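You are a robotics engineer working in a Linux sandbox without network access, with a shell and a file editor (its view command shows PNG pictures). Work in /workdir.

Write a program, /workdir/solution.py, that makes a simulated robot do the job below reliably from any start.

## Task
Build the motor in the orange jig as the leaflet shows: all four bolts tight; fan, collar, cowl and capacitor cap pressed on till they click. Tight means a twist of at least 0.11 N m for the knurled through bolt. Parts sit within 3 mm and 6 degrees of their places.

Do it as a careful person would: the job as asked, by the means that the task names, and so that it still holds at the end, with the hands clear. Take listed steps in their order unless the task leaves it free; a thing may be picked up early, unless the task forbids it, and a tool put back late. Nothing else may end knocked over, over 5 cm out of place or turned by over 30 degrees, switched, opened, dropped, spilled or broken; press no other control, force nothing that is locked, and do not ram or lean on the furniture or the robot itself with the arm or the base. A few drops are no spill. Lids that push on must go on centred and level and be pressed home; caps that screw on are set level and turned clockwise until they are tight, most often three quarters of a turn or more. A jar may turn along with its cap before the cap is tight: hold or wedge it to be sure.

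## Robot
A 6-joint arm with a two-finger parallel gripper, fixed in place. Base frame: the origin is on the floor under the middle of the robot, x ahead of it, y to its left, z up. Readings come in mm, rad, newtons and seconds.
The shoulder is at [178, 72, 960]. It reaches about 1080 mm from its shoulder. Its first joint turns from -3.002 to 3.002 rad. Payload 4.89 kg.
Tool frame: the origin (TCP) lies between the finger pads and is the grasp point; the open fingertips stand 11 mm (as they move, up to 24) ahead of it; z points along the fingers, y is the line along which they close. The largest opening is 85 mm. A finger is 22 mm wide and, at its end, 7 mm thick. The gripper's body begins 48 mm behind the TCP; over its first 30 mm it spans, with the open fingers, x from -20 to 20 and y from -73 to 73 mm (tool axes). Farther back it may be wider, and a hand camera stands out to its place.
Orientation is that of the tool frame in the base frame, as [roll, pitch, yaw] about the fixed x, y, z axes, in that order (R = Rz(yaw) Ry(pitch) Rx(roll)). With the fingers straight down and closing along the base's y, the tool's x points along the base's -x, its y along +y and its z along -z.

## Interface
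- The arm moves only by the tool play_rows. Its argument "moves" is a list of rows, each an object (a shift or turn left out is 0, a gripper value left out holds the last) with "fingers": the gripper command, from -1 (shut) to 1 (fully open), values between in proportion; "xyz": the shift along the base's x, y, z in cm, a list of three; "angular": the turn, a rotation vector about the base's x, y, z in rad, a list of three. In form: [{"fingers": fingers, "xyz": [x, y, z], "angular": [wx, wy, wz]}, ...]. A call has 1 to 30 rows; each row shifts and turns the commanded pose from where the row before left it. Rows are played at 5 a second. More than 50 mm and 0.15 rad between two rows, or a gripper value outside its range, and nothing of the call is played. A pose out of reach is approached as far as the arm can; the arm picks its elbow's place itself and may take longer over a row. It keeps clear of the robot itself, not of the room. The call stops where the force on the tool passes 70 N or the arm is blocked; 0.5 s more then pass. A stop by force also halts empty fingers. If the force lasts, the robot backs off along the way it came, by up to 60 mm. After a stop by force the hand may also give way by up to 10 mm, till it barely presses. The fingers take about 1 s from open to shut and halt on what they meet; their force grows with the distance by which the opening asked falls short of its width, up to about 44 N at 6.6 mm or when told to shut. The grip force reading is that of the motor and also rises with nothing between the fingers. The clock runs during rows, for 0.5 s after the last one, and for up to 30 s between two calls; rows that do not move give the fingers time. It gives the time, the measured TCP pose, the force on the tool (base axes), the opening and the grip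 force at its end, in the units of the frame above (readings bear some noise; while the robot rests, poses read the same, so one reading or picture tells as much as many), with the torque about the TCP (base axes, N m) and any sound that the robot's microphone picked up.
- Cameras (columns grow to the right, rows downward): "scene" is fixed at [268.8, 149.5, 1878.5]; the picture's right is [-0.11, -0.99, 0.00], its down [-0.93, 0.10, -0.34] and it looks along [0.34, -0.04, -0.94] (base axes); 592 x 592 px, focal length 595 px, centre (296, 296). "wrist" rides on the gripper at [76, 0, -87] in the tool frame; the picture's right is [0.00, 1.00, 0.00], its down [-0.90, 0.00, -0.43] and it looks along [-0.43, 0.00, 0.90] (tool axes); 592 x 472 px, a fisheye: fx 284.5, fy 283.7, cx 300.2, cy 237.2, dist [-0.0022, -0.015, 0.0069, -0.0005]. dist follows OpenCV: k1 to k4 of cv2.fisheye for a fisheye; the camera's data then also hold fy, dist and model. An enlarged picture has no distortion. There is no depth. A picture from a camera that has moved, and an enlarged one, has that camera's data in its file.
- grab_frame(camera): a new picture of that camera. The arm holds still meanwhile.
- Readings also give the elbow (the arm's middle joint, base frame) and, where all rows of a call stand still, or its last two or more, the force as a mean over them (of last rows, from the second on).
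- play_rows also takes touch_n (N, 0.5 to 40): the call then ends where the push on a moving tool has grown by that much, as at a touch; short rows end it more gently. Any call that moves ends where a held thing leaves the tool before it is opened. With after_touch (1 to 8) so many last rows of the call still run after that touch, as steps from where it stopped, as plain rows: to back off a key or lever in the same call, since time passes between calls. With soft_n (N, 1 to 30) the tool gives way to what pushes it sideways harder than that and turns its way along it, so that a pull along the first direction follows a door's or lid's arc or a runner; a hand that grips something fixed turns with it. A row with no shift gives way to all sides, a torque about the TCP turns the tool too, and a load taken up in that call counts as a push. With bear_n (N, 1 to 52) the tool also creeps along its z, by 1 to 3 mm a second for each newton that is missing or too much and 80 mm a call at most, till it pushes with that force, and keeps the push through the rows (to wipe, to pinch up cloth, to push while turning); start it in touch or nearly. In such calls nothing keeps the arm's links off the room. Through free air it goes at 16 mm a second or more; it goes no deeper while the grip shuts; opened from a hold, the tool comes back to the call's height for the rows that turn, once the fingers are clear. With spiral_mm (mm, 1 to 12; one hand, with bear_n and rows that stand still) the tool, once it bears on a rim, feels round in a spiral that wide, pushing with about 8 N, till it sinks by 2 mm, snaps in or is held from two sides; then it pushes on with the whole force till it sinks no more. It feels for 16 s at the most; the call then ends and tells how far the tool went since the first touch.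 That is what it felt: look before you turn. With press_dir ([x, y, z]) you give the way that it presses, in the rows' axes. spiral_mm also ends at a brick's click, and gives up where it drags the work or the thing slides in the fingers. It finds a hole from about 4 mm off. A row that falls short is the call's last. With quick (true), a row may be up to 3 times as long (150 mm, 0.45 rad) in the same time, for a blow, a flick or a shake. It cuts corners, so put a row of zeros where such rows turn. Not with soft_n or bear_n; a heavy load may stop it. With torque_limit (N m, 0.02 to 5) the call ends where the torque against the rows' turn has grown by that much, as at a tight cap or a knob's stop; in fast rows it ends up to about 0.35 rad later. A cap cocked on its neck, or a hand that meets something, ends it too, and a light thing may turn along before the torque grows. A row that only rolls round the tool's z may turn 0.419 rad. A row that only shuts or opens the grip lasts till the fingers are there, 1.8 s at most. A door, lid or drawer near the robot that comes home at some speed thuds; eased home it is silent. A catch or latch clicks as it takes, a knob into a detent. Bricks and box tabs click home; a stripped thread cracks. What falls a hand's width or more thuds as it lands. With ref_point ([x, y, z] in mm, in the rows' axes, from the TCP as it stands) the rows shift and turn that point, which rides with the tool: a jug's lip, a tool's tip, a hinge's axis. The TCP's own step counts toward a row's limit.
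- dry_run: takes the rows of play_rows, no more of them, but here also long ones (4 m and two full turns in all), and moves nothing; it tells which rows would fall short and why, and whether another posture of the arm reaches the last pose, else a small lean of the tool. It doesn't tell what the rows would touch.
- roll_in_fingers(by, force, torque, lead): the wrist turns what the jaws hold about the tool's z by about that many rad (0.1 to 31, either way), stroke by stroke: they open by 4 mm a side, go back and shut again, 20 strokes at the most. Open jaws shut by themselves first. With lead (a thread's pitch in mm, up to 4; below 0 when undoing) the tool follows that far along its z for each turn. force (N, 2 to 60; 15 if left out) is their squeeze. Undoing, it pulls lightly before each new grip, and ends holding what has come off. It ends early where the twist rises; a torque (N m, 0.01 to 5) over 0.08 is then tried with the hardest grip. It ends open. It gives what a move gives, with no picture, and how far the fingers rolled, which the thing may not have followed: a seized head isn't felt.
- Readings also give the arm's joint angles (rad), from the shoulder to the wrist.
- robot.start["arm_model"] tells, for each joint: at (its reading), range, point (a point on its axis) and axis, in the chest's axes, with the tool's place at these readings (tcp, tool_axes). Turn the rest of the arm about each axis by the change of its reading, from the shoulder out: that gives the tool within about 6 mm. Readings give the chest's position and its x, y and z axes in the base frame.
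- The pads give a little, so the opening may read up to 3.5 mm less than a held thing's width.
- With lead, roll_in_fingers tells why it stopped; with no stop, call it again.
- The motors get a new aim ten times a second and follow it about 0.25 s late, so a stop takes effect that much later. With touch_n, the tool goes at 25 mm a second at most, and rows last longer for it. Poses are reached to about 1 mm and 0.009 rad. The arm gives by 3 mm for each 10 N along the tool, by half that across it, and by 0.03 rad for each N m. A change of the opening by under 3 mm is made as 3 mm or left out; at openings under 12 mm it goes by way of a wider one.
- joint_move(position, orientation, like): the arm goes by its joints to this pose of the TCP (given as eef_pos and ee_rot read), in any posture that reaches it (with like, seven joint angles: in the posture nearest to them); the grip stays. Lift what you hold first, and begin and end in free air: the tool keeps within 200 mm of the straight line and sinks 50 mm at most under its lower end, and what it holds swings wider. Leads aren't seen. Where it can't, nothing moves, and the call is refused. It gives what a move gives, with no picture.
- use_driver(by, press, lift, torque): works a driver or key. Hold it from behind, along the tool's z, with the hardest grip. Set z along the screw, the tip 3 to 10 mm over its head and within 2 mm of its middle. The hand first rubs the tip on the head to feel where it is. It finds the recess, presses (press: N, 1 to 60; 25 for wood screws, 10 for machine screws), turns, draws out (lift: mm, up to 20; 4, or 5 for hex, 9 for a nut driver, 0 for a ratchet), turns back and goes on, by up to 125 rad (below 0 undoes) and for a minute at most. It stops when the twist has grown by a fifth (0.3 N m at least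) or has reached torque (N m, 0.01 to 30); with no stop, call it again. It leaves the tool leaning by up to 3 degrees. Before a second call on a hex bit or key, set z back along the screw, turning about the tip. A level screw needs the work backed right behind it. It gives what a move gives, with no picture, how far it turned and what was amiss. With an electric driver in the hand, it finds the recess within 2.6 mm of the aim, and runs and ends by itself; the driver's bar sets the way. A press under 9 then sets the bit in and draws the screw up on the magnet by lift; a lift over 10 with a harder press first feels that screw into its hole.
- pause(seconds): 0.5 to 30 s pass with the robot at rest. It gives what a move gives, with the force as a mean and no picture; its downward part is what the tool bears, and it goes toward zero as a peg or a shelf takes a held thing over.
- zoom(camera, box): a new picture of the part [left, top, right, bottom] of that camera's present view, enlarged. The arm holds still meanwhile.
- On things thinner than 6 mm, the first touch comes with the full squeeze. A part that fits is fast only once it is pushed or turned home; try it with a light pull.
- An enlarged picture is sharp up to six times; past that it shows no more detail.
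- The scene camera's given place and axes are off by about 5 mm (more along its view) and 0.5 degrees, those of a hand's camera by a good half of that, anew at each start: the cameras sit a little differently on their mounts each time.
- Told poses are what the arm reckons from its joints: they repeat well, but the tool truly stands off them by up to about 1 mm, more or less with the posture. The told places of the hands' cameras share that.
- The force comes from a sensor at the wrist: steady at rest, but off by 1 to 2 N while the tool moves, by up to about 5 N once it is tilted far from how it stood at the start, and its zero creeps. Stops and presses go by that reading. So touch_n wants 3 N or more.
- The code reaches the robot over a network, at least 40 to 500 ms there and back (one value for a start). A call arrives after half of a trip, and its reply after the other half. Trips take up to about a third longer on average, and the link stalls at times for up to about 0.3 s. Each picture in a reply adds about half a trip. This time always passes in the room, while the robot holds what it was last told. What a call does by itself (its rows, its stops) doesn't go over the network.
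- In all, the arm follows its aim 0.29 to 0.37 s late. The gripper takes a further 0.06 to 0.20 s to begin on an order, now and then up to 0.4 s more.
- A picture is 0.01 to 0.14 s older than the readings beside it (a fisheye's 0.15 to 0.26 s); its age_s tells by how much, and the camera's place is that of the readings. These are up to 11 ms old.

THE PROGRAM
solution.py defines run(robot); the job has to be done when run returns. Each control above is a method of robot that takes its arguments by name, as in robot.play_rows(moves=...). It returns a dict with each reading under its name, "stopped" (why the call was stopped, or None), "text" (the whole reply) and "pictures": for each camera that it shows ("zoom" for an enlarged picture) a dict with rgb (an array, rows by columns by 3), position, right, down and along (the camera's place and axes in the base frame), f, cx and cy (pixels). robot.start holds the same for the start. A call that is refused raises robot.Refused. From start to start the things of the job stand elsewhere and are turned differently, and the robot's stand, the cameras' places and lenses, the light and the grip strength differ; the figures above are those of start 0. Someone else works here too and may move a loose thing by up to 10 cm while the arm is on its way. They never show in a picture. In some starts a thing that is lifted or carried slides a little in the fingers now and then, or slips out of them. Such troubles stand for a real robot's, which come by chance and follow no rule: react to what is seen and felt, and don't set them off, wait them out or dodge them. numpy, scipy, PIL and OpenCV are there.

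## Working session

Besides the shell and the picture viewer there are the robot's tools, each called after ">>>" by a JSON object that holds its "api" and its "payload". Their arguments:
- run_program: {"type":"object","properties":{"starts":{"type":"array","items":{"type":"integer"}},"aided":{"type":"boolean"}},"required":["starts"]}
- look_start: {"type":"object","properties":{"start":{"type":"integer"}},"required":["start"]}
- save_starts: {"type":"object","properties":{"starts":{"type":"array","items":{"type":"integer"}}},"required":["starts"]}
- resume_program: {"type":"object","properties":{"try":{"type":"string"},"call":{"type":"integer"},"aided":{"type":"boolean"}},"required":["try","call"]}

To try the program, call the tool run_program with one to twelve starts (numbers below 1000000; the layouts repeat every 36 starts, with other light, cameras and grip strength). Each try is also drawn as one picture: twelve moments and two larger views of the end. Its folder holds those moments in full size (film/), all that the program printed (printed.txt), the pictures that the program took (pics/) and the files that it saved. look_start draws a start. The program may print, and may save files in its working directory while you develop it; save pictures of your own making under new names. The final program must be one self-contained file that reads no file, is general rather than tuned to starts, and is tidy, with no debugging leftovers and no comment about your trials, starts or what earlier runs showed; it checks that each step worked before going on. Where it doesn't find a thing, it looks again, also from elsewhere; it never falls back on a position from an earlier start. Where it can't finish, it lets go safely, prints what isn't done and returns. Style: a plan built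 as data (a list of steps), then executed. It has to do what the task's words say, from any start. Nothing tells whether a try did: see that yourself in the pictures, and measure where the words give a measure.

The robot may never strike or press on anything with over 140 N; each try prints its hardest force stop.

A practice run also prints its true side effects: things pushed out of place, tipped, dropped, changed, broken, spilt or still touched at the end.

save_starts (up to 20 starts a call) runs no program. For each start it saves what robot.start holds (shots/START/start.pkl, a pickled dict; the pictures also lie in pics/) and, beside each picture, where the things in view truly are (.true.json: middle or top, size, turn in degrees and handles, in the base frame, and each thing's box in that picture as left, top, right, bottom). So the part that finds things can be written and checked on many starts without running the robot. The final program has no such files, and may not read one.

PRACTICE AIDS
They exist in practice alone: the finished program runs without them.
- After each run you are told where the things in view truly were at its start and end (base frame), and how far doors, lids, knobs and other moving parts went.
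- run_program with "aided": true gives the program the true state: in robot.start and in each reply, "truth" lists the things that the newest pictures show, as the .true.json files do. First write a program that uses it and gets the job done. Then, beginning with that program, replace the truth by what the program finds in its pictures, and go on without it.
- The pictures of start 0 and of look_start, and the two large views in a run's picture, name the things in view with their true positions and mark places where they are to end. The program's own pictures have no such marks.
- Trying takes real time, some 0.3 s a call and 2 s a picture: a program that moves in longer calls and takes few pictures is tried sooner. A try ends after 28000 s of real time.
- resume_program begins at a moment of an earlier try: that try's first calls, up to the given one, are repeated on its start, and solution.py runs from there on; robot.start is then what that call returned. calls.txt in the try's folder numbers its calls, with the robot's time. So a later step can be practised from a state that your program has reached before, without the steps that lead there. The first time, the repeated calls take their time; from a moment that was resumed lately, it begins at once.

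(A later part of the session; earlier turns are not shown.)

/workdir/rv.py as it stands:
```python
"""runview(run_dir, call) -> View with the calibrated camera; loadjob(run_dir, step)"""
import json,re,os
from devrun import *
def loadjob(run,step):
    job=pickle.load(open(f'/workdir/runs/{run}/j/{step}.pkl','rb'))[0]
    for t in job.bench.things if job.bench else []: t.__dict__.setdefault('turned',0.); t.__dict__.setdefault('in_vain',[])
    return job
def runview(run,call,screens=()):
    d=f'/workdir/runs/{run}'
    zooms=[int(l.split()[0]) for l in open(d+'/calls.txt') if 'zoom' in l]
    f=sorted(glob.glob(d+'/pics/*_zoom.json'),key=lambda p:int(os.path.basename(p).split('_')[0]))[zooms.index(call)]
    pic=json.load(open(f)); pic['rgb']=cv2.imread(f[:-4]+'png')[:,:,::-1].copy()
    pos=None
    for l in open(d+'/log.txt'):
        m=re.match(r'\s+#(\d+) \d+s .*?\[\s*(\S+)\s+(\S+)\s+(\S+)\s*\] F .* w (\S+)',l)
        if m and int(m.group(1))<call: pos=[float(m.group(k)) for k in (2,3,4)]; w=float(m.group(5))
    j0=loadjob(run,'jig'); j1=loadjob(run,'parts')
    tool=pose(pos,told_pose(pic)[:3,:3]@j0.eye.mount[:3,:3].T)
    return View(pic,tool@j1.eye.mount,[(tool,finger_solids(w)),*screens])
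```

```bash
cd /workdir; cat audit.py; cat t34.py; cat ed.py; cat faults.json; cat sm.sh; nproc
```

```text
"""kinematic audit: runs PLAN on recorded surveys with a fake robot; reports collisions with the model and troubles"""
import os; os.environ['OPENBLAS_NUM_THREADS']='1'
from rv import *
import collections
Hands.note=lambda self,*a: S['notes'].append(a[0]) if a[0] in('aside','drawn out') else None
Hands.seen=lambda *a: None
Hands.travel,Hands.rise=__import__('devrun')._travel,__import__('devrun')._rise
i_job.print=lambda *a: S['out'].append(a[0])
S={}
class Refused(Exception): pass
def caller():
    f=sys._getframe(2); names=[]
    while f and len(names)<3:
        n=f.f_code.co_name
        if n not in('play','follow','move','shift','feel','fplay','<genexpr>'): names.append(n)
        f=f.f_back
    return '<'.join(names)
def fplay(arm,rows,**o):
    job=S['job']; h=job.hands; b=job.bench; who=caller(); worst=(9,None,None); stop=None
    if 'bear_n' in o: arm.clicks+=1; return None
    for r in rows:
        if 'fingers' in r:
            w=(r['fingers']+1)*42.5
            arm.opening=max(w,S.get('width',0)) if who.startswith('set_opening<take') else w
        d,s=np.array(r.get('xyz',[0,0,0]))*10,np.array(r.get('angular',[0,0,0]))
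        assert np.linalg.norm(d)<=50 and np.linalg.norm(s)<=0.15,(who,d,s)
        n=int(max(np.linalg.norm(d)/6,np.linalg.norm(s)*20))+1; poses=[]
        for k in range(n):
            arm.tool=pose(arm.tool[:3,3]+d/n,turn(s/n)@arm.tool[:3,:3])
            if 'touch_n' in o and who.startswith('lower') and h.above(S['seat'])<0: arm.tool=shifted(arm.tool,-h.above(S['seat'])*UP); stop='touch'
            if 'touch_n' in o and who.startswith('press') and arm.place[2]<S['floor']: stop='touch'
            poses.append(arm.tool)
            if stop: break
        if not arm.reaches(arm.tool): S['hits'].append((S['step'],who,'reach',-1))
        hand=carried(hand_balls(arm.opening,tip_ahead(arm.opening)),poses)
        target=S.get('target') if re.match('straddle|set_opening|take|let_go|press|trim<straddle|rise<tighten|rise<press',who) else None
        for t in b.others(h.held,target):
            g=b.room(hand,[t],3).min()
            if g<worst[0]: worst=(g,t.kind,'hand')
        if b.headroom(hand).min()<worst[0] and not who.startswith('take'): worst=(b.headroom(hand).min(),'table','hand')
        if h.held and not who.startswith('lower') and not (who.startswith('rise<take')) and not who.startswith('draw_out') and not who.startswith('take') and not who.startswith('set_op'):
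            hull=apply(h.in_hand,h.held.shape.hull()); part=carried(np.c_[hull,np.zeros(len(hull))],poses)
            for t in b.others(h.held):
                g=b.room(part,[t],3).min()
                if g<worst[0]: worst=(g,t.kind,'part')
        if stop: break
    if worst[0]<0.2: S['hits'].append((S['step'],who,worst[2]+'/'+worst[1],round(float(worst[0]),1)))
    return stop
Arm.play=fplay; Arm.rest=lambda *a: None
def locate(self,thing,span,propped=False): thing.astray=False; return True
Hands.locate=locate; Hands.drift=lambda *a: np.eye(4)
def check_hold(self,doubtful=False): self.held.at=self.arm.tool@self.in_hand
Hands.check_hold=check_hold
def find_again(self,thing,seat=None): thing.astray=False
Scout.find_again=find_again
_st,_lo,_pr=Hands.straddle,Hands.lower,Hands.press
def straddle(self,thing,grasp): S['target']=thing; S['width']=grasp.width; _st(self,thing,grasp)
def lower(self,seat,*a): S['seat']=seat; _lo(self,seat,*a)
def press(self,thing,seat): S['target']=thing; S['floor']=seat[2,3]+thing.shape.height+24; _pr(self,thing,seat)
Hands.straddle,Hands.lower,Hands.press=straddle,lower,press
class Robot:
    Refused=Refused
    def roll_in_fingers(self,**k): return {'fingers rolled':26,'stopped':'torque asked'}
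def disturb(job,thing,rng,topple):
    b=job.bench
    for _ in range(200):
        d=rng.uniform(20,130 if topple else 100)*level(rng.uniform(0,6.28)); p=np.r_[(thing.middle+d)[:2],b.table]
        at=on_its_side(thing.shape,p,rng.uniform(0,6.28)) if thing.lying or topple and thing.shape.toppled else upright(p,rng.uniform(0,6.28))
        hull=apply(at,thing.shape.hull())
        if b.spans(hull,30).all() and b.room(np.c_[hull,np.zeros(len(hull))],b.others(thing),9)>(0.5 if topple else 4) and all(b.room(np.c_[apply(t.at,t.shape.hull()),np.zeros(len(t.shape.hull()))],[Thing(thing.kind,at)],3)>0 for t in b.others(thing)):
            thing.at,thing.socket=at,0.; return
def trial(run,seed,mode):
    job=loadjob(run,'room_in_the_jig'); job.arm.robot=Robot(); job.arm.note=lambda r:r; job.troubles=(Trouble,); job.hands.as_taken=None
    S.clear(); S.update(job=job,hits=[],out=[],notes=[]); rng=np.random.default_rng(seed); ok=True
    for step in i_job.PLAN[2:]:
        S['step']=step.name
        if mode and step.kind and step.name!='rotor' and (mode=='drop' or step.kind not in('bolt','washer')):
            thing=job.bench.one('rotor') if step.action=='stand' else job.part_and_seats(step)[0]
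            if not thing.socket or thing.kind=='bolt': disturb(job,thing,rng,mode=='drop')
        n=len(S['out']); i_job.TRIES=2
        if not job.do(step):
            ok=False; t=job.parts.get(step.name) or job.bench.one('rotor')
            pickle.dump((run,seed,mode,step.name),open('/tmp/lastfail.pkl','wb'))
            print('  FAIL',run,seed,step.name,S['out'][-1][-45:],'at',apply(inverse(job.bench.frame),t.middle).round(),'lying',t.lying,'r',round(np.linalg.norm((t.middle-job.arm.shoulder)[:2])),flush=True)
            if job.hands.held: job.hands.held=None
            if step.action=='stand' or step.action=='clear': t.at=job.bench.one('rack').at@pose([0,0,RACK_FLOOR]); t.socket=48
            else: t.at,t.loose,t.astray=job.part_and_seats(step)[1][0],False,False; job.arm.clicks+=step.action=='press'
    hits=collections.OrderedDict()
    for st,who,what,g in S['hits']: hits[st,who,what]=min(g,hits.get((st,who,what),9))
    for k,g in hits.items():
        if not (k[0]=='rotor' and k[2]=='part/stator' and 'lower' in k[1] or k[0]=='sleeve' and k[2]=='hand/stator' and re.match('lower|set_op|let_go',k[1]) and g>-7.5
                or k[0]=='washer' and k[2]=='hand/bearing' and g>-2.6 or k[2]=='hand/rear shield' and 'release' in k[1] and g>-1.1 or 'press<press' in k[1] and g>-.6): print('  hit',run,seed,k,g,flush=True)
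    return job
if __name__=='__main__':
    runs={}
    for d in sorted(glob.glob('runs/0[34][0-9]_start*/j/room_in_the_jig.pkl')):
        r=d.split('/')[1]
        if int(r[:3])>=37 and r!='039_start127': runs[int(r.split('start')[1])%36]=r
    mode=sys.argv[1] if sys.argv[1]!='plain' else None
    print(sorted(runs))
    for seed in range(int(sys.argv[2]),int(sys.argv[3])):
        for k in sorted(runs):
            t=time.time(); trial(runs[k],seed*100+k,mode); print(k,seed,'%.0fs'%(time.time()-t),dict(collections.Counter(S['notes'])),flush=True)
from audit import *
import audit
_f=Arm.follow
def follow(arm,legs,**k):
    n=len(S['hits']); t0=arm.tool; _f(arm,legs,**k)
    if any(h[2].startswith('part/') and h[0]==sys.argv[4] for h in S['hits'][n:]):
        job=S['job']; h=job.hands; F=inverse(job.bench.frame); hull=apply(h.in_hand,h.held.shape.hull()); B=np.c_[hull,np.zeros(len(hull))]
        print('grasp',h.grasp.style,'home',apply(F,h.home[:3,3]).round())
        for p in [t0]+sum(legs,[]): print(apply(F,(p@h.in_hand)[:3,3]).round(),np.round(job.bench.room(carried(B,[p]),job.bench.others(h.held),30),1))
Arm.follow=follow
trial(sys.argv[1],int(sys.argv[2]),sys.argv[3] if sys.argv[3]!='plain' else None)
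def sub(f,a,b,c=1):
    f=f if '/' in f or '.' in f else __import__('glob').glob('/workdir/src/'+f+'_*.py')[0]
    s=open(f).read(); assert s.count(a)>=1,(f,a); open(f,'w').write(s.replace(a,b,c))
def between(f,a,b,new):
    f=f if '/' in f or '.' in f else __import__('glob').glob('/workdir/src/'+f+'_*.py')[0]
    s=open(f).read(); i=s.index(a); j=s.index(b,i) if b else len(s); open(f,'w').write(s[:i]+new+s[j:])
{"14": {"skip": ["bolt"], "drop": {"collar":[0.7, 0.5, 0.6], "capacitor cap": [0.6, 0.4, 0.5]}},
"3": {"skip": ["bolt"], "drop": {"collar":[0.5, 0.6, 0.4], "capacitor cap": [0.5, 0.7, 0.3]}},
"8": {"skip": ["bolt"], "drop": {"fan":[0.4], "collar":[0.4, 0.6, 0.7], "capacitor cap": [0.4, 0.6, 0.7]}},
"10": {"skip": ["bolt"], "drop": {"collar":[0.6, 0.3, 0.7], "cowl": [0.3], "capacitor cap": [0.7, 0.5, 0.6]}}}
#!/bin/bash
# sm.sh RUN : troubles and progress of each try of a batch
for d in $(ls -d /workdir/runs/$1_start* | sort -V); do echo "--- $(basename $d): $(grep '^==' $d/log.txt | tail -1 | cut -c4-)"; awk '/^ *#[0-9]+ /{match($0,/#[0-9]+/); n=substr($0,RSTART,RLENGTH)} /^!!/{print "  " n " " substr($0,4,110)}' $d/log.txt | uniq -f1 -c | sed 's/^ *//' ; done
2
```

```bash
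cd /workdir && cat src/c_vision.py src/f_eye.py
```

```text
from b_shapes import *  # dev

# ---------------------------------------------------------------- pictures


def ramp(value, low, high):
    return np.clip((value - low) / (high - low), 0, 1)


def sample(image, pixels):
    """The image's values between pixels; zero outside it."""
    flat = pixels.reshape(-1, 2).astype(np.float32)
    grid = np.pad(flat, ((0, -len(flat) % 512), (0, 0))).reshape(-1, 512, 2)
    values = cv2.remap(image, grid, None, cv2.INTER_LINEAR).reshape(grid.size // 2, -1)[:len(flat)]
    return values.reshape(pixels.shape[:-1] + image.shape[2:])


def told_pose(picture):
    u, _, vt = np.linalg.svd(np.array([picture["right"], picture["down"], picture["along"]]).T)
    return pose(picture["position"], u @ vt)


def screened(screens, points, eye):
    """Whether any of the screens, each a pose and its solids, stands between each point and the eye."""
    blocked = np.zeros(len(points), bool)
    for frame, solids in screens:
        blocked |= hidden(solids, apply(inverse(frame), points), apply(inverse(frame), eye))
    return blocked


class View:
    """A pinhole picture from a camera at this pose. `screens` are the things that may be in the way."""

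    def __init__(self, picture, camera, screens=()):
        self.camera, self.screens = camera, list(screens)
        self.f, self.centre = picture["f"], np.array([picture["cx"], picture["cy"]]) - 0.5
        self.rgb = picture["rgb"]
        self.tones = np.sqrt(self.rgb.astype(np.float32) / 255 + 0.02)
        self.smooth = cv2.GaussianBlur(self.tones, (0, 0), 0.8)
        self.cache = {}

    @property
    def eye(self):
        return self.camera[:3, 3]

    def pixels(self, points):
        seen = (points - self.eye) @ self.camera[:3, :3]
        return seen[..., :2] / np.maximum(seen[..., 2:], 1.0) * self.f + self.centre

    def on_level(self, pixels, z):
        rays = np.concatenate([(pixels - self.centre) / self.f, np.ones(pixels.shape[:-1] + (1,))], -1)
        rays = rays @ self.camera[:3, :3].T
        return self.eye + rays * ((z - self.eye[2]) / np.minimum(rays[..., 2], -0.05))[..., None]

    def grain(self, point):
        """The size of a pixel at this point."""
        return max((point - self.eye) @ self.camera[:3, 2], 1.0) / self.f

    def shows(self, points, border=3):
        pixels = self.pixels(points)
        seen = ((pixels > border) & (pixels < np.array(self.rgb.shape[1::-1]) - 1 - border)).all(-1)
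        return seen & ~screened(self.screens, points, self.eye)

    def directions(self, blur):
        """Per pixel, the doubled direction of the edge there, of length up to 1."""
        if blur not in self.cache:
            image = cv2.GaussianBlur(self.tones, (0, 0), blur)
            gx, gy = (cv2.Sobel(image, cv2.CV_32F, *d) * (blur + 0.5) / 8 for d in ((1, 0), (0, 1)))
            xx, yy, xy = (gx * gx).sum(2), (gy * gy).sum(2), (gx * gy).sum(2)
            power = xx + yy + 1e-9
            weight = 1 / (power + 0.035 * np.sqrt(power))
            self.cache[blur] = np.dstack([(xx - yy) * weight, 2 * xy * weight])
        return self.cache[blur]

    def colour(self, name):
        """How far each pixel has this colour, judged against the brown of the table."""
        if "grey" not in self.cache:
            log = np.log(self.rgb.astype(np.float32) + 8)
            tone = np.dstack([log.mean(2), log[..., 0] - log[..., 1], log[..., 1] - log[..., 2]])
            some = tone[::6, ::6].reshape(-1, 3)
            brown = some[(some[:, 1] > 0.1) & (some[:, 1] < 0.48) & (some[:, 2] > 0.08) & (some[:, 2] < 0.42)]
            light, red, yellow = np.moveaxis(tone - np.median(brown if len(brown) > 100 else some, 0), 2, 0)
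            teal = ramp(red, -0.36, -0.5)
            grey = ramp(red, -0.08, -0.16) * ramp(yellow, 0.04, -0.04) * (1 - teal)
            dark = ramp(light, -0.25, -0.65)
            self.cache.update(
                grey=grey, teal=teal, dark=dark, pale=grey * ramp(light, 0.0, 0.2),
                black=np.maximum(grey * ramp(light, 0.3, 0.05), ramp(light, -0.5, -0.8)),
                red=ramp(red, 0.15, 0.35) * ramp(yellow, 0.16, 0.04),
                orange=ramp(red, 0.1, 0.22) * ramp(yellow, 0.06, 0.16),
                wood=ramp(yellow, 0.04, 0.1) * ramp(red, 0.16, 0.08) * ramp(light, -0.1, 0.1),
                brass=ramp(yellow, 0.08, 0.25) * ramp(red, 0.3, 0.18))
        return 1 - self.cache[name[4:]] if name.startswith("not ") else self.cache[name]

    def bare(self, near):
        """Which pixels show none of the known things, these being about as far off as that point."""
        bare = np.ones(self.rgb.shape[:2], np.float32)
        for frame, solids in self.screens[1:]:
            for solid in solids:
                cv2.fillConvexPoly(bare, cv2.convexHull(self.pixels(apply(frame, surface(solid))).astype(np.int32)), 0)
        return cv2.erode(bare, np.ones((int(6 / self.grain(near)) + 1,) * 2))

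    def spots(self, colours, foot, cell, count, apart=False):
        """The likeliest places, at this level, for the middle of these rings of colour: (score, place).
        With `apart`, the innermost colour counts only beside the known things."""
        size = np.array(self.rgb.shape[1::-1]) - 1
        middle = self.on_level(size / 2, foot)
        half = int(min(np.abs(self.on_level(size * np.array([[0, 0], [0, 1], [1, 0], [1, 1]]), foot) - middle).max(), 250 * (1 + cell / 2)) / cell)
        corner, scores = middle - [half * cell, half * cell, 0], 1.0
        lens = np.array([[self.f, 0, self.centre[0]], [0, self.f, self.centre[1]], [0, 0, 1]]) @ self.camera[:3, :3].T
        for k, (z, inner, outer, name) in enumerate(colours):
            image = self.colour(name) * (self.bare(middle) if apart and not k else 1)
            warp = lens @ np.c_[[cell, 0, 0], [0, cell, 0], corner + z * UP - self.eye]
            plan = cv2.warpPerspective(image, warp, (2 * half, 2 * half), flags=cv2.INTER_LINEAR | cv2.WARP_INVERSE_MAP)
            marks = cell * np.arange(-int(outer / cell) - 1, int(outer / cell) + 2)
            radius = np.hypot(*np.meshgrid(marks, marks))
            weights = ramp(radius, inner - cell / 2, inner + cell / 2) * ramp(radius, outer + cell / 2, outer - cell / 2)
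            scores = scores * cv2.filter2D(plan, -1, weights / weights.sum())
        rows, columns = np.nonzero((scores == cv2.dilate(scores, np.ones((15, 15)))) & (scores > 0.08))
        return [(scores[rows[k], columns[k]], corner + cell * np.array([columns[k], rows[k], 0]))
                for k in np.argsort(-scores[rows, columns])[:count]]

    def edges_of(self, shape, at):
        """The shape's edge points that this picture shows, their directions (base frame) and their share of all.
        The rings of a lying shape are seen edge on; of their points that fall together only one counts."""
        edges = shape.outline(apply(inverse(at), self.eye))
        if lean_of(at) > LYING:
            cells = np.round(self.pixels(apply(at, edges[:, :3])) * self.grain(at[:3, 3]) / 1.5) @ [1, 1e4]
            edges = edges[np.sort(np.unique(cells, return_index=True)[1])]
        points, along = apply(at, edges[:, :3]), edges[:, 3:] @ at[:3, :3].T
        seen = self.shows(points)
        return points[seen], along[seen], seen.mean() if len(seen) else 0.0

    def across(self, points, along):
        step = unit(self.pixels(points + 0.05 * along) - self.pixels(points))
        return np.stack([step[..., 1], -step[..., 0]], -1)

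    def match(self, points, along, shifts, blur):
        """How well these edges agree with the picture, for each shift."""
        nx, ny = self.across(points, along).T
        found = sample(self.directions(blur), self.pixels(points + shifts[:, None]))
        return (found[..., 0] * (nx * nx - ny * ny) + found[..., 1] * 2 * nx * ny).mean(1)

    def nearest_edges(self, points, along, reach):
        """Where the picture has an edge within so many pixels across each point, and whether it is a clear one."""
        start, normal = self.pixels(points), self.across(points, along)
        steps = np.arange(-reach - 1, reach + 1.01, 0.5)
        profile = sample(self.smooth, start[:, None] + steps[:, None] * normal[:, None])
        slope, steps = np.linalg.norm(profile[:, 2:] - profile[:, :-2], axis=-1), steps[1:-1]
        peak = (slope[:, 1:-1] >= slope[:, :-2]) & (slope[:, 1:-1] >= slope[:, 2:])
        best = (peak * np.sqrt(slope[:, 1:-1]) * np.exp(-(steps[1:-1] / reach) ** 2)).argmax(1) + 1
        k = np.arange(len(best))
        before, top, after = slope[k, best - 1], slope[k, best], slope[k, best + 1]
        offset = steps[best] + np.clip(0.25 * (before - after) / np.minimum(before - 2 * top + after, -1e-6), -0.5, 0.5)
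        return start + offset[:, None] * normal, normal, peak[k, best - 1] & (top > 0.008)


def grid(span, step, axes=np.eye(3)[:2]):
    """Shifts along these axes, up to the span on each."""
    marks = [np.arange(-np.ceil(s / step), np.ceil(s / step) + 1) * step for s in np.broadcast_to(span, len(axes))]
    return np.stack(np.meshgrid(*marks), -1).reshape(-1, len(axes)) @ axes


def search(views, shape, guesses, span, axes=np.eye(3)[:2], keep=1):
    """The best of these poses, shifted by up to the span so that the shape's edges match the pictures."""
    grains = np.array([view.grain(apply(guesses[0], [0, 0, shape.height / 2])) for view in views])
    pixels = np.max(span) / grains.min()
    blur = float(np.round(2 * np.clip(pixels / 10, 1, 4) if len(axes) < 3 else np.clip(pixels / 1.8, 2, 16)) / 2)
    shifts, found = grid(span, 1.2 * blur * grains.min(), axes), []
    for guess in guesses:
        scores = np.zeros(len(shifts))
        for view in views:
            points, along, shown = view.edges_of(shape, guess)
            if len(points) > 8:
                some = slice(None, None, 1 + int(min(blur / 2, len(points) / 70)))
                scores += view.match(points[some], along[some], shifts, blur) * min(1.0, shown / 0.5)
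        found.append((scores.max(), shifted(guess, shifts[scores.argmax()] * (scores.max() > 0))))
    best = [at for _, at in sorted(found, key=lambda item: -item[0])[:keep]]
    return [search(views, shape, [at], 1.5 * blur * grains.min(), axes)[0] for at in best] if blur > 1.5 else best


def nudged(start, change, pivot=np.zeros(3), axes=np.eye(3)):
    """The pose shifted by change[:3] and turned by change[3:] about the pivot, both along these axes."""
    spin = turn(axes @ change[3:])
    return pose(pivot + axes @ change[:3] + spin @ (start[:3, 3] - pivot), spin @ start[:3, :3])


def fit(views, shape, start, spread, axes=np.eye(3), reaches=(4, 3, 2)):
    """Draws the shape's edges onto those in the pictures. `spread` tells how far the start may be off (shifts
    and turns along the axes). Returns the pose and the share of the edges that were found where they should be."""
    spread, change = np.array(spread, float), np.zeros(6)
    pivot, at, share = apply(start, [0, 0, shape.edges[:, 2].mean()]), start, 0.0
    for reach in reaches:
        found, count, shown = [], 0, 0.0
        for view in views:
            points, along, part = view.edges_of(shape, at)
            if len(points) > 8:
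                pixels, normal, clear = view.nearest_edges(points, along, reach)
                found.append((view, apply(inverse(at), points[clear]), pixels[clear], normal[clear]))
                count, shown = count + len(points), max(shown, part)
        if sum(len(item[1]) for item in found) < 8:
            return start, 0.0

        def misses(change):
            trial = nudged(start, change, pivot, axes)
            return np.concatenate([((v.pixels(apply(trial, p)) - u) * n).sum(1) for v, p, u, n in found])

        change = settle(misses, change, spread, 0.2 * reach, 120 * len(found))
        at = nudged(start, change, pivot, axes)
        share = (np.abs(misses(change)) < 0.8).sum() / count * min(1.0, shown / 0.5)
    return at, share


def settle(misses, change, spread, tolerance, trust):
    """Least squares that pay little heed to misses beyond the tolerance."""
    steps = np.diag(np.tile([1e-2] * 3 + [1e-4] * 3, len(change) // 6))
    for _ in range(4):
        miss = misses(change)
        slopes = np.stack([(misses(change + step) - miss) / step.sum() for step in steps], 1)
        weight = trust / len(miss) / (1 + (miss / tolerance) ** 2)
        change = change - np.linalg.solve(slopes.T @ (weight[:, None] * slopes) + np.diag(spread ** -2),
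                                          slopes.T @ (weight * miss) + change / spread ** 2)
    return change


def calibrate(views, shape, start):
    """The error of the camera's mount, and the shape's pose, from several views of a thing that stands still."""
    spread, change = np.array([4, 4, 6, 0.01, 0.01, 0.01, 20, 20, 20, 0.001, 0.001, 0.1]), np.zeros(12)
    guesses, believed = [], [view.camera for view in views]
    for view in views:
        depths = [shifted(start, step * unit(view.eye - start[:3, 3])) for step in range(-15, 16, 3)]
        guesses.append(fit([view], shape, search([view], shape, depths, 8)[0], (5, 5, 5, 0.005, 0.005, 0.05))[0])
    for reach in (2, 3, 2):
        found = []
        for view, guess in zip(views, guesses):
            points, along, _ = view.edges_of(shape, guess)
            pixels, normal, clear = view.nearest_edges(points, along, reach)
            found.append((view, apply(inverse(guess), points[clear]), pixels[clear], normal[clear]))

        def misses(change):
            at = nudged(start, change[6:], start[:3, 3])
            for view, camera in zip(views, believed):
                view.camera = camera @ nudged(np.eye(4), change[:6])
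            return np.concatenate([((v.pixels(apply(at, p)) - u) * n).sum(1) for v, p, u, n in found])

        for tolerance in (10, 2, 0.7):
            change = settle(misses, change, spread, tolerance, 30 * len(views))
        share = (np.abs(misses(change)) < 1).mean()
        guesses = [nudged(start, change[6:], start[:3, 3])] * len(views)
    return nudged(np.eye(4), change[:6]), guesses[0], share
from e_finder import *  # dev

# ---------------------------------------------------------------- the hand's camera


class Eye:
    """Takes enlarged pictures with the wrist camera."""

    def __init__(self, arm):
        self.arm = arm
        picture = arm.robot.start["pictures"]["wrist"]
        self.mount = inverse(arm.tool) @ told_pose(picture)
        self.f, self.centre = picture["f"], np.array([picture["cx"], picture["cy"]])
        self.size = np.array(picture["rgb"].shape[1::-1])

    def look(self, point, radius, screens=()):
        """A picture of what lies within the radius of this point."""
        camera = self.arm.tool @ self.mount
        x, y, z = apply(inverse(camera), point)
        middle = self.centre + self.f * np.arctan2(np.hypot(x, y), z) * unit(np.array([x, y]))
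        half = np.clip(self.f * np.arctan(radius / np.linalg.norm([x, y, z])), 40, self.size[1] / 2 - 1)
        middle = np.clip(middle, half, self.size - half)
        reply = self.arm.robot.zoom(camera="wrist", box=[int(v) for v in (*(middle - half), *(middle + half))])
        fingers = (self.arm.tool, finger_solids(self.arm.opening))
        return View(reply["pictures"]["zoom"], camera, [fingers, *screens])

    def viewpoint(self, point, height, heading, slant, tilt):
        """The tool pose from which the camera, this high above the point, sees it at this heading and slant."""
        axes = hand_axes(heading, tilt)
        camera = point + height * (UP - np.tan(slant) * level(heading))
        return pose(camera - axes @ self.mount[:3, 3], axes)
```

```bash
cd /workdir && cat src/e_finder.py; cat devsol.py devrun.py rv.py build.py; ls; ls tries 2>/dev/null | tail -20
```

```text
from d_bench import *  # dev

# ---------------------------------------------------------------- recognising things in pictures

FLAT, PROPPED = False, True


def on_its_side(shape, place, bearing):
    """The pose of a toppled thing whose thickest part rests on this place."""
    along, radius, slope, _ = shape.toppled
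    axes = turn(bearing * UP) @ turn([0, QUARTER - slope, 0])
    return pose(place + radius * UP - along * axes[:, 2], axes)


def laid_flat(shape, at, table):
    """The pose on the bare table that is most like this one."""
    if lean_of(at) < LYING:
        return upright(np.r_[at[:2, 3], table], yaw_of(at))
    return on_its_side(shape, np.r_[apply(at, [0, 0, shape.toppled[0]])[:2], table], np.arctan2(at[1, 2], at[0, 2]))


def freedom(shape, at, propped):
    """How far, and along which axes, a fit may move a resting thing; a propped one may lie higher and aslant."""
    rise, lean = (4, 0.1) if propped else (0.3, 0.002)
    if lean_of(at) < LYING:
        return (5, 5, rise, lean, lean, 0.1 if shape.period else 1e-4), np.eye(3)
    along = unit(at[:3, 2] * [1, 1, 0])
    return (5, 5, rise if propped else 0.03, 1e-4, lean if propped else 3e-4, 0.1), np.c_[along, np.cross(UP, along), UP]


def best_fit(views, shape, guesses, propped):
    return max((fit(views, shape, guess, *freedom(shape, guess, propped)) for guess in guesses), key=lambda item: item[1])


def fit_near(views, shape, at, span):
    """The best pose within the span of this one and at its level, and how well it explains the pictures."""
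    return best_fit(views, shape, search(views, shape, [at], span), FLAT)


def examine(view, shape, place, lying):
    """The pose of such a thing about this place that best explains the picture, and how well it does."""
    if lying:
        guesses = [on_its_side(shape, place, bearing) for bearing in np.arange(0, 2 * np.pi, 6 / shape.height)]
    else:
        guesses = [upright(place, yaw) for yaw in np.arange(0, shape.period or 1e-3, 4 / shape.radius)]
    return best_fit([view], shape, search([view], shape, guesses, 7 if lying else 3 + shape.radius / 15, keep=3), FLAT)


def likeness(view, shape, at, share):
    """How sure it is that the picture shows such a thing there. A lying one must also show its colour along its
    axis; the slender ones are shiny, and fewer of their edges are asked for."""
    if lean_of(at) < LYING:
        return share
    axis = apply(at, np.linspace(2, shape.height - 2, 16)[:, None] * UP)
    colour = cv2.blur(view.colour(shape.toppled[3][0][3]), (3, 3))
    colour = cv2.dilate(colour, np.ones((int(4 / view.grain(axis[8])) + 1,) * 2))
    coloured, bare = (sample(image, view.pixels(axis)) > 0.5 for image in (colour, view.bare(axis[8])))
    return share + (coloured * (0.2 + 0.15 * bare)).mean() - (0.15 if shape.slender else 0.35)


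def rivals(shape, at):
    """This pose and those that are easily mistaken for it: end for end, or turned by quarters."""
    if lean_of(at) > LYING:
        return [at, at @ pose([0, 0, 2 * shape.toppled[0]], turn([np.pi, 0, 0]))]
    return [at @ upright([0, 0, 0], k * QUARTER) for k in range(4 if shape.period > QUARTER else 1)]


def evidence(views, shape, at, share):
    """How many of the shape's edge points were found in the pictures."""
    return share * sum(len(view.edges_of(shape, at)[0]) for view in views)


def prop_up(views, shape, at, table):
    """The pose of a thing that may rest on others, and how well that explains the pictures. It may be nearer to
    the first picture's camera than `at`, and lean in the ways that this picture hardly shows."""
    lying, hull, found = lean_of(at) > LYING, shape.hull(), []
    middle = [0, 0, shape.toppled[0] if lying else shape.height]
    ray = unit(views[0].eye - apply(at, middle))
    ways = np.vstack([np.eye(3)[:2], 2 * ray])
    leans = grid((0.6, 0.3), 0.1, np.array([unit(np.cross(ray, at[:3, 2])), 0.45 * ray])) if lying else grid(0.4, 0.2)
    for best in rivals(shape, at):
        for span, some in ((9, leans), (3, leans[np.linalg.norm(leans, axis=1) < 0.3] / 3)):
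            guesses = [nudged(best, np.r_[0, 0, 0, lean], apply(best, middle)) for lean in some]
            guesses = [shifted(guess, ray * max(table + span - apply(guess, hull)[:, 2].min(), 0)) for guess in guesses]
            best, share = best_fit(views, shape, search(views, shape, guesses, span, ways, keep=6), PROPPED)
        found.append((best, share) if shape.toppled or lean_of(best) < LYING else (at, 0.0))
    return max(found, key=lambda item: evidence(views, shape, *item))


def jig_in(view, levels):
    """The jig's pose, with its foot between these levels, and how well that explains the picture."""
    shape, found = SHAPES["jig"], [(np.eye(4), 0.0)]
    for _, place in view.spots(shape.colours, np.mean(levels), 4, 3):
        ray = (view.eye - place) / (view.eye - place)[2]
        guesses = [upright(place + (z - place[2]) * ray, yaw)
                   for z in np.arange(*levels, 12 * view.grain(place)) for yaw in np.arange(0, QUARTER, 0.1)]
        found += [fit([view], shape, guess, (8, 8, 20, 0.002, 0.002, 0.1))
                  for guess in search([view], shape, guesses, 20, keep=3)]
    return max(found, key=lambda item: item[1])


def leaflet_in(views, frame):
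    """The pose of the leaflet behind the jig: its white margin against the table."""
    margin = np.vstack([line((3, -200, 5), (3, 200, 5), 30)]
                       + [line((6, y, 10), (45, y, 72), 10) for y in (-205, 205)])[:, :3]
    outside = np.vstack([line((-9, -200, 0), (-9, 200, 0), 30)]
                        + [line((6, y, 10), (45, y, 72), 10) for y in (-222, 222)])[:, :3]
    shifts, best = grid((120, 250), 5, frame[:3, :2].T)[:, None], (0.0, None)
    for yaw in np.arange(-0.24, 0.25, 0.03):
        guess, scores = frame @ upright([240, 0, 0], yaw), 0
        for view in views:
            white, table = (sample(view.colour(name), view.pixels(apply(guess, points) + shifts))
                            for name, points in (("pale", margin), ("not grey", outside)))
            scores = scores + (white * table).mean(1)
        if scores.max() > best[0]:
            best = scores.max(), shifted(guess, shifts[scores.argmax(), 0])
    return best[1] if best[0] > 0.3 else None
import os,sys; os.environ['OPENBLAS_NUM_THREADS']='1'; sys.path.insert(0,'/workdir')
from devrun import run
"""dev harness: counts calls, keeps overlays, logs"""
import os,pickle,time,sys,builtins,traceback
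from dev import *
import i_job
cv2.setNumThreads(1)
def log(*a):
    with open('log.txt','a') as f: builtins.print(*[np.round(x,2) if isinstance(x,(float,np.floating)) else x for x in a],file=f)
class Counted:
    def __init__(self,robot,n=0): self.r=robot; self.n=n; self.start=robot.start; self.truth=[]
    def __getattr__(self,name):
        f=getattr(self.r,name)
        if not callable(f) or isinstance(f,type): return f
        def call(**k):
            self.n+=1; out=f(**k)
            if out.get('truth'):
                self.truth=out['truth']; watch(self,out['truth'])
            if name not in('zoom','grab_frame'):
                odd={a:b for a,b in out.items() if a not in ('pictures','text','truth','clock','eef_pos','ee_rot','wrist_torque','grasp_force','joint angles','elbow','chest position','chest axes','stopped','wrist_force','width','mean force') and 'allow' not in a}
                log('      #%d %.0fs %s %s'%(self.n,out['clock'],name[:5],{a:b for a,b in k.items() if a!='moves'} or ''),np.round(out['eef_pos'],1),'F',out['wrist_force'],'w',out['width'],odd or '',(out['stopped'] or '')[:70])
            return out
        return call
def true_error(truth,thing,at):
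    mid=apply(at,[11.5*(thing.kind=='stator'),0,thing.shape.height/2])
    c=[t for t in truth if NAMES.get(t['name'])==thing.kind]
    if not c: return ''
    t=min(c,key=lambda t:np.linalg.norm(mid-t['centre']))
    return 'ERR %s tilt %s'%((mid-t['centre']).round(1),t.get('tilt'))
def seen(self,what,view,thing,at,share):
    n=self.arm.robot.n
    log(f'   #{n} {what} {thing.kind}: moved',at[:3,3]-thing.at[:3,3],np.degrees(turn_vector(at[:3,:3]@thing.at[:3,:3].T)).round(1),'share %.2f'%share,'at',(at[:3,3]-self.bench.table*UP).round(1),true_error(self.arm.robot.truth,thing,at) if what!='hold-loose' else '')
    if what!='hold-loose' and (what!='scan' or share>.45): cv2.imwrite(f'o_{n:03d}_{what}_{thing.kind.replace(" ","_")}_{id(view)%97}.jpg',draw(view,thing.shape,at),[1,88])
    if what in('hold','locate','size') and share<.62:
        os.makedirs('v',exist_ok=True)
        pickle.dump((cv2.imencode('.png',view.rgb)[1],view.f,view.centre,view.camera,view.screens,thing.kind,thing.at,at,self.arm.tool),open(f'v/{n:03d}_{what}.pkl','wb'))
def loadview(path):
    png,f,c,cam,scr,kind,at0,at,tool=pickle.load(open(path,'rb'))
    return View(dict(rgb=cv2.imdecode(png,1),f=f,cx=c[0]+.5,cy=c[1]+.5),cam,scr),kind,at0,at,tool
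Hands.seen=seen
Hands.note=lambda self,*a: log('  ',*a)
T0=time.time()
def print_step(job,step):
    log(f'== {step.name} at call {job.arm.robot.n}, clock {job.arm.reply["clock"]}, real {time.time()-T0:.0f}, cpu {time.process_time():.0f}')
    NOW.update(job=job,step=step)
    r,tr=job.arm.robot,job.troubles; job.arm.robot=job.troubles=None
    os.makedirs('j',exist_ok=True); pickle.dump((job,r.n),open(f'j/{step.name.replace(" ","_")}.pkl','wb')); job.arm.robot,job.troubles=r,tr
i_job.print_step=print_step
def both(*a):
    log('!!',*a); builtins.print(*a)
    if sys.exc_info()[1] is not None and not isinstance(sys.exc_info()[1],Trouble): log(traceback.format_exc()); log('!! CRASH caught')
i_job.print=both
LAST={}; NOW={}
def watch(robot,truth):
    for t in truth:
        if t['name'] in('ball bearing','knurled through bolt'): continue
        c=np.array(t['centre'],float); old=LAST.get(t['name'])
        job=NOW.get('job'); step=NOW.get('step')
        if old is not None and np.linalg.norm(c-old[0])>4 and job and job.hands and NAMES.get(t['name'])!=step.kind and not(job.hands.held and job.hands.held.kind==NAMES.get(t['name'])):
            log('   ** moved',t['name'],old[0],'(call %d) ->'%old[1],c,'call',robot.n)
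        LAST[t['name']]=c,robot.n
import json,re
m=re.search(r'start(\d+)',os.getcwd())
CONF=json.load(open('/workdir/faults.json')).get(m.group(1),{}) if m and os.path.exists('/workdir/faults.json') else {}
_travel,_play,_rise=Hands.travel,Arm.play,Hands.rise
def drop_at(self,share):
    def play(arm,rows,**o):
        Arm.play=_play; k=max(1,int(share*len(rows))); some=[dict(r) for r in rows[:k+2]]
        some[k-1]['fingers']=finger_command(min(self.gripped+14,85)); arm.loaded=False
        arm.play(some); arm.set_opening(0); arm.loaded=True
        log('   ** dropped on purpose at',(arm.tool@self.in_hand)[:3,3]-self.bench.table*UP)
        raise Dropped('a part slipped out of the fingers')
    Arm.play=play
def due(self):
    step=NOW.get('step'); todo=CONF.get('drop',{}).get(step.name,[]) if step else []
    return todo if self.held and self.held.kind==step.kind else []
def travel(self,goal,opening=None):
    if due(self) and due(self)[0]>0: drop_at(self,due(self).pop(0))
    _travel(self,goal,opening)
def rise(self,by):
    if due(self) and due(self)[0]<0: drop_at(self,-due(self).pop(0))
    _rise(self,by)
Hands.travel,Hands.rise=travel,rise
if CONF.get('drop'): i_job.TRIES=10
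def run(robot):
    i_job.PLAN[:]=[s for s in i_job.PLAN if not any(re.search(p,s.name) for p in CONF.get('skip',[]))]
    if CONF.get('until'): i_job.PLAN[:]=i_job.PLAN[:[s.name for s in i_job.PLAN].index(CONF['until'])+1]
    try: i_job.run(Counted(robot))
    except Exception as e:
        log(traceback.format_exc()); log('!! CRASH',repr(e)); builtins.print('CRASH',repr(e)[:100])
"""runview(run_dir, call) -> View with the calibrated camera; loadjob(run_dir, step)"""
import json,re,os
from devrun import *
def loadjob(run,step):
    job=pickle.load(open(f'/workdir/runs/{run}/j/{step}.pkl','rb'))[0]
    for t in job.bench.things if job.bench else []: t.__dict__.setdefault('turned',0.); t.__dict__.setdefault('in_vain',[])
    return job
def runview(run,call,screens=()):
    d=f'/workdir/runs/{run}'
    zooms=[int(l.split()[0]) for l in open(d+'/calls.txt') if 'zoom' in l]
    f=sorted(glob.glob(d+'/pics/*_zoom.json'),key=lambda p:int(os.path.basename(p).split('_')[0]))[zooms.index(call)]
    pic=json.load(open(f)); pic['rgb']=cv2.imread(f[:-4]+'png')[:,:,::-1].copy()
    pos=None
    for l in open(d+'/log.txt'):
        m=re.match(r'\s+#(\d+) \d+s .*?\[\s*(\S+)\s+(\S+)\s+(\S+)\s*\] F .* w (\S+)',l)
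        if m and int(m.group(1))<call: pos=[float(m.group(k)) for k in (2,3,4)]; w=float(m.group(5))
    j0=loadjob(run,'jig'); j1=loadjob(run,'parts')
    tool=pose(pos,told_pose(pic)[:3,:3]@j0.eye.mount[:3,:3].T)
    return View(pic,tool@j1.eye.mount,[(tool,finger_solids(w)),*screens])
"""Concatenates src/*.py into one self-contained file."""
import glob,re,sys
out=[open('/workdir/src/head.txt').read().rstrip('\n')]
for f in sorted(glob.glob('/workdir/src/[a-z]_*.py')):
    lines=[l for l in open(f).read().split('\n') if not l.rstrip().endswith('# dev')]
    out.append('\n'.join(lines).strip('\n'))
text=out[0]+'\n'+'\n\n\n'.join(out[1:])+'\n'
open(sys.argv[1] if len(sys.argv)>1 else '/workdir/solution.py','w').write(text)
__pycache__
audit.py
ba0.py
ba1.py
build.py
colstat.py
data
dev.py
devrun.py
devsol.py
e40.py
e41.py
e42.py
ed.py
exp1.py
faults.json
geo.py
geo1.pkl
grip.pkl
he0.npy
lib0.py
mont.py
obs0.pkl
old
pics
refine.py
runs
rv.py
rz.py
s2.py
s3.py
s4.py
scan.py
shots
show.sh
sm.sh
solution.py
src
start0
t1.py
t10.py
t11.py
t12.py
t2.py
t20.py
t21.py
t22.py
t23.py
t24.py
t25.py
t26.py
t27.py
t28.py
t29.py
t3.py
t30.py
t31.py
t32.py
t33.py
t34.py
t4.py
t5.py
t6.py
t7.py
t8.py
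t9.py
x1.py
x2.py
```

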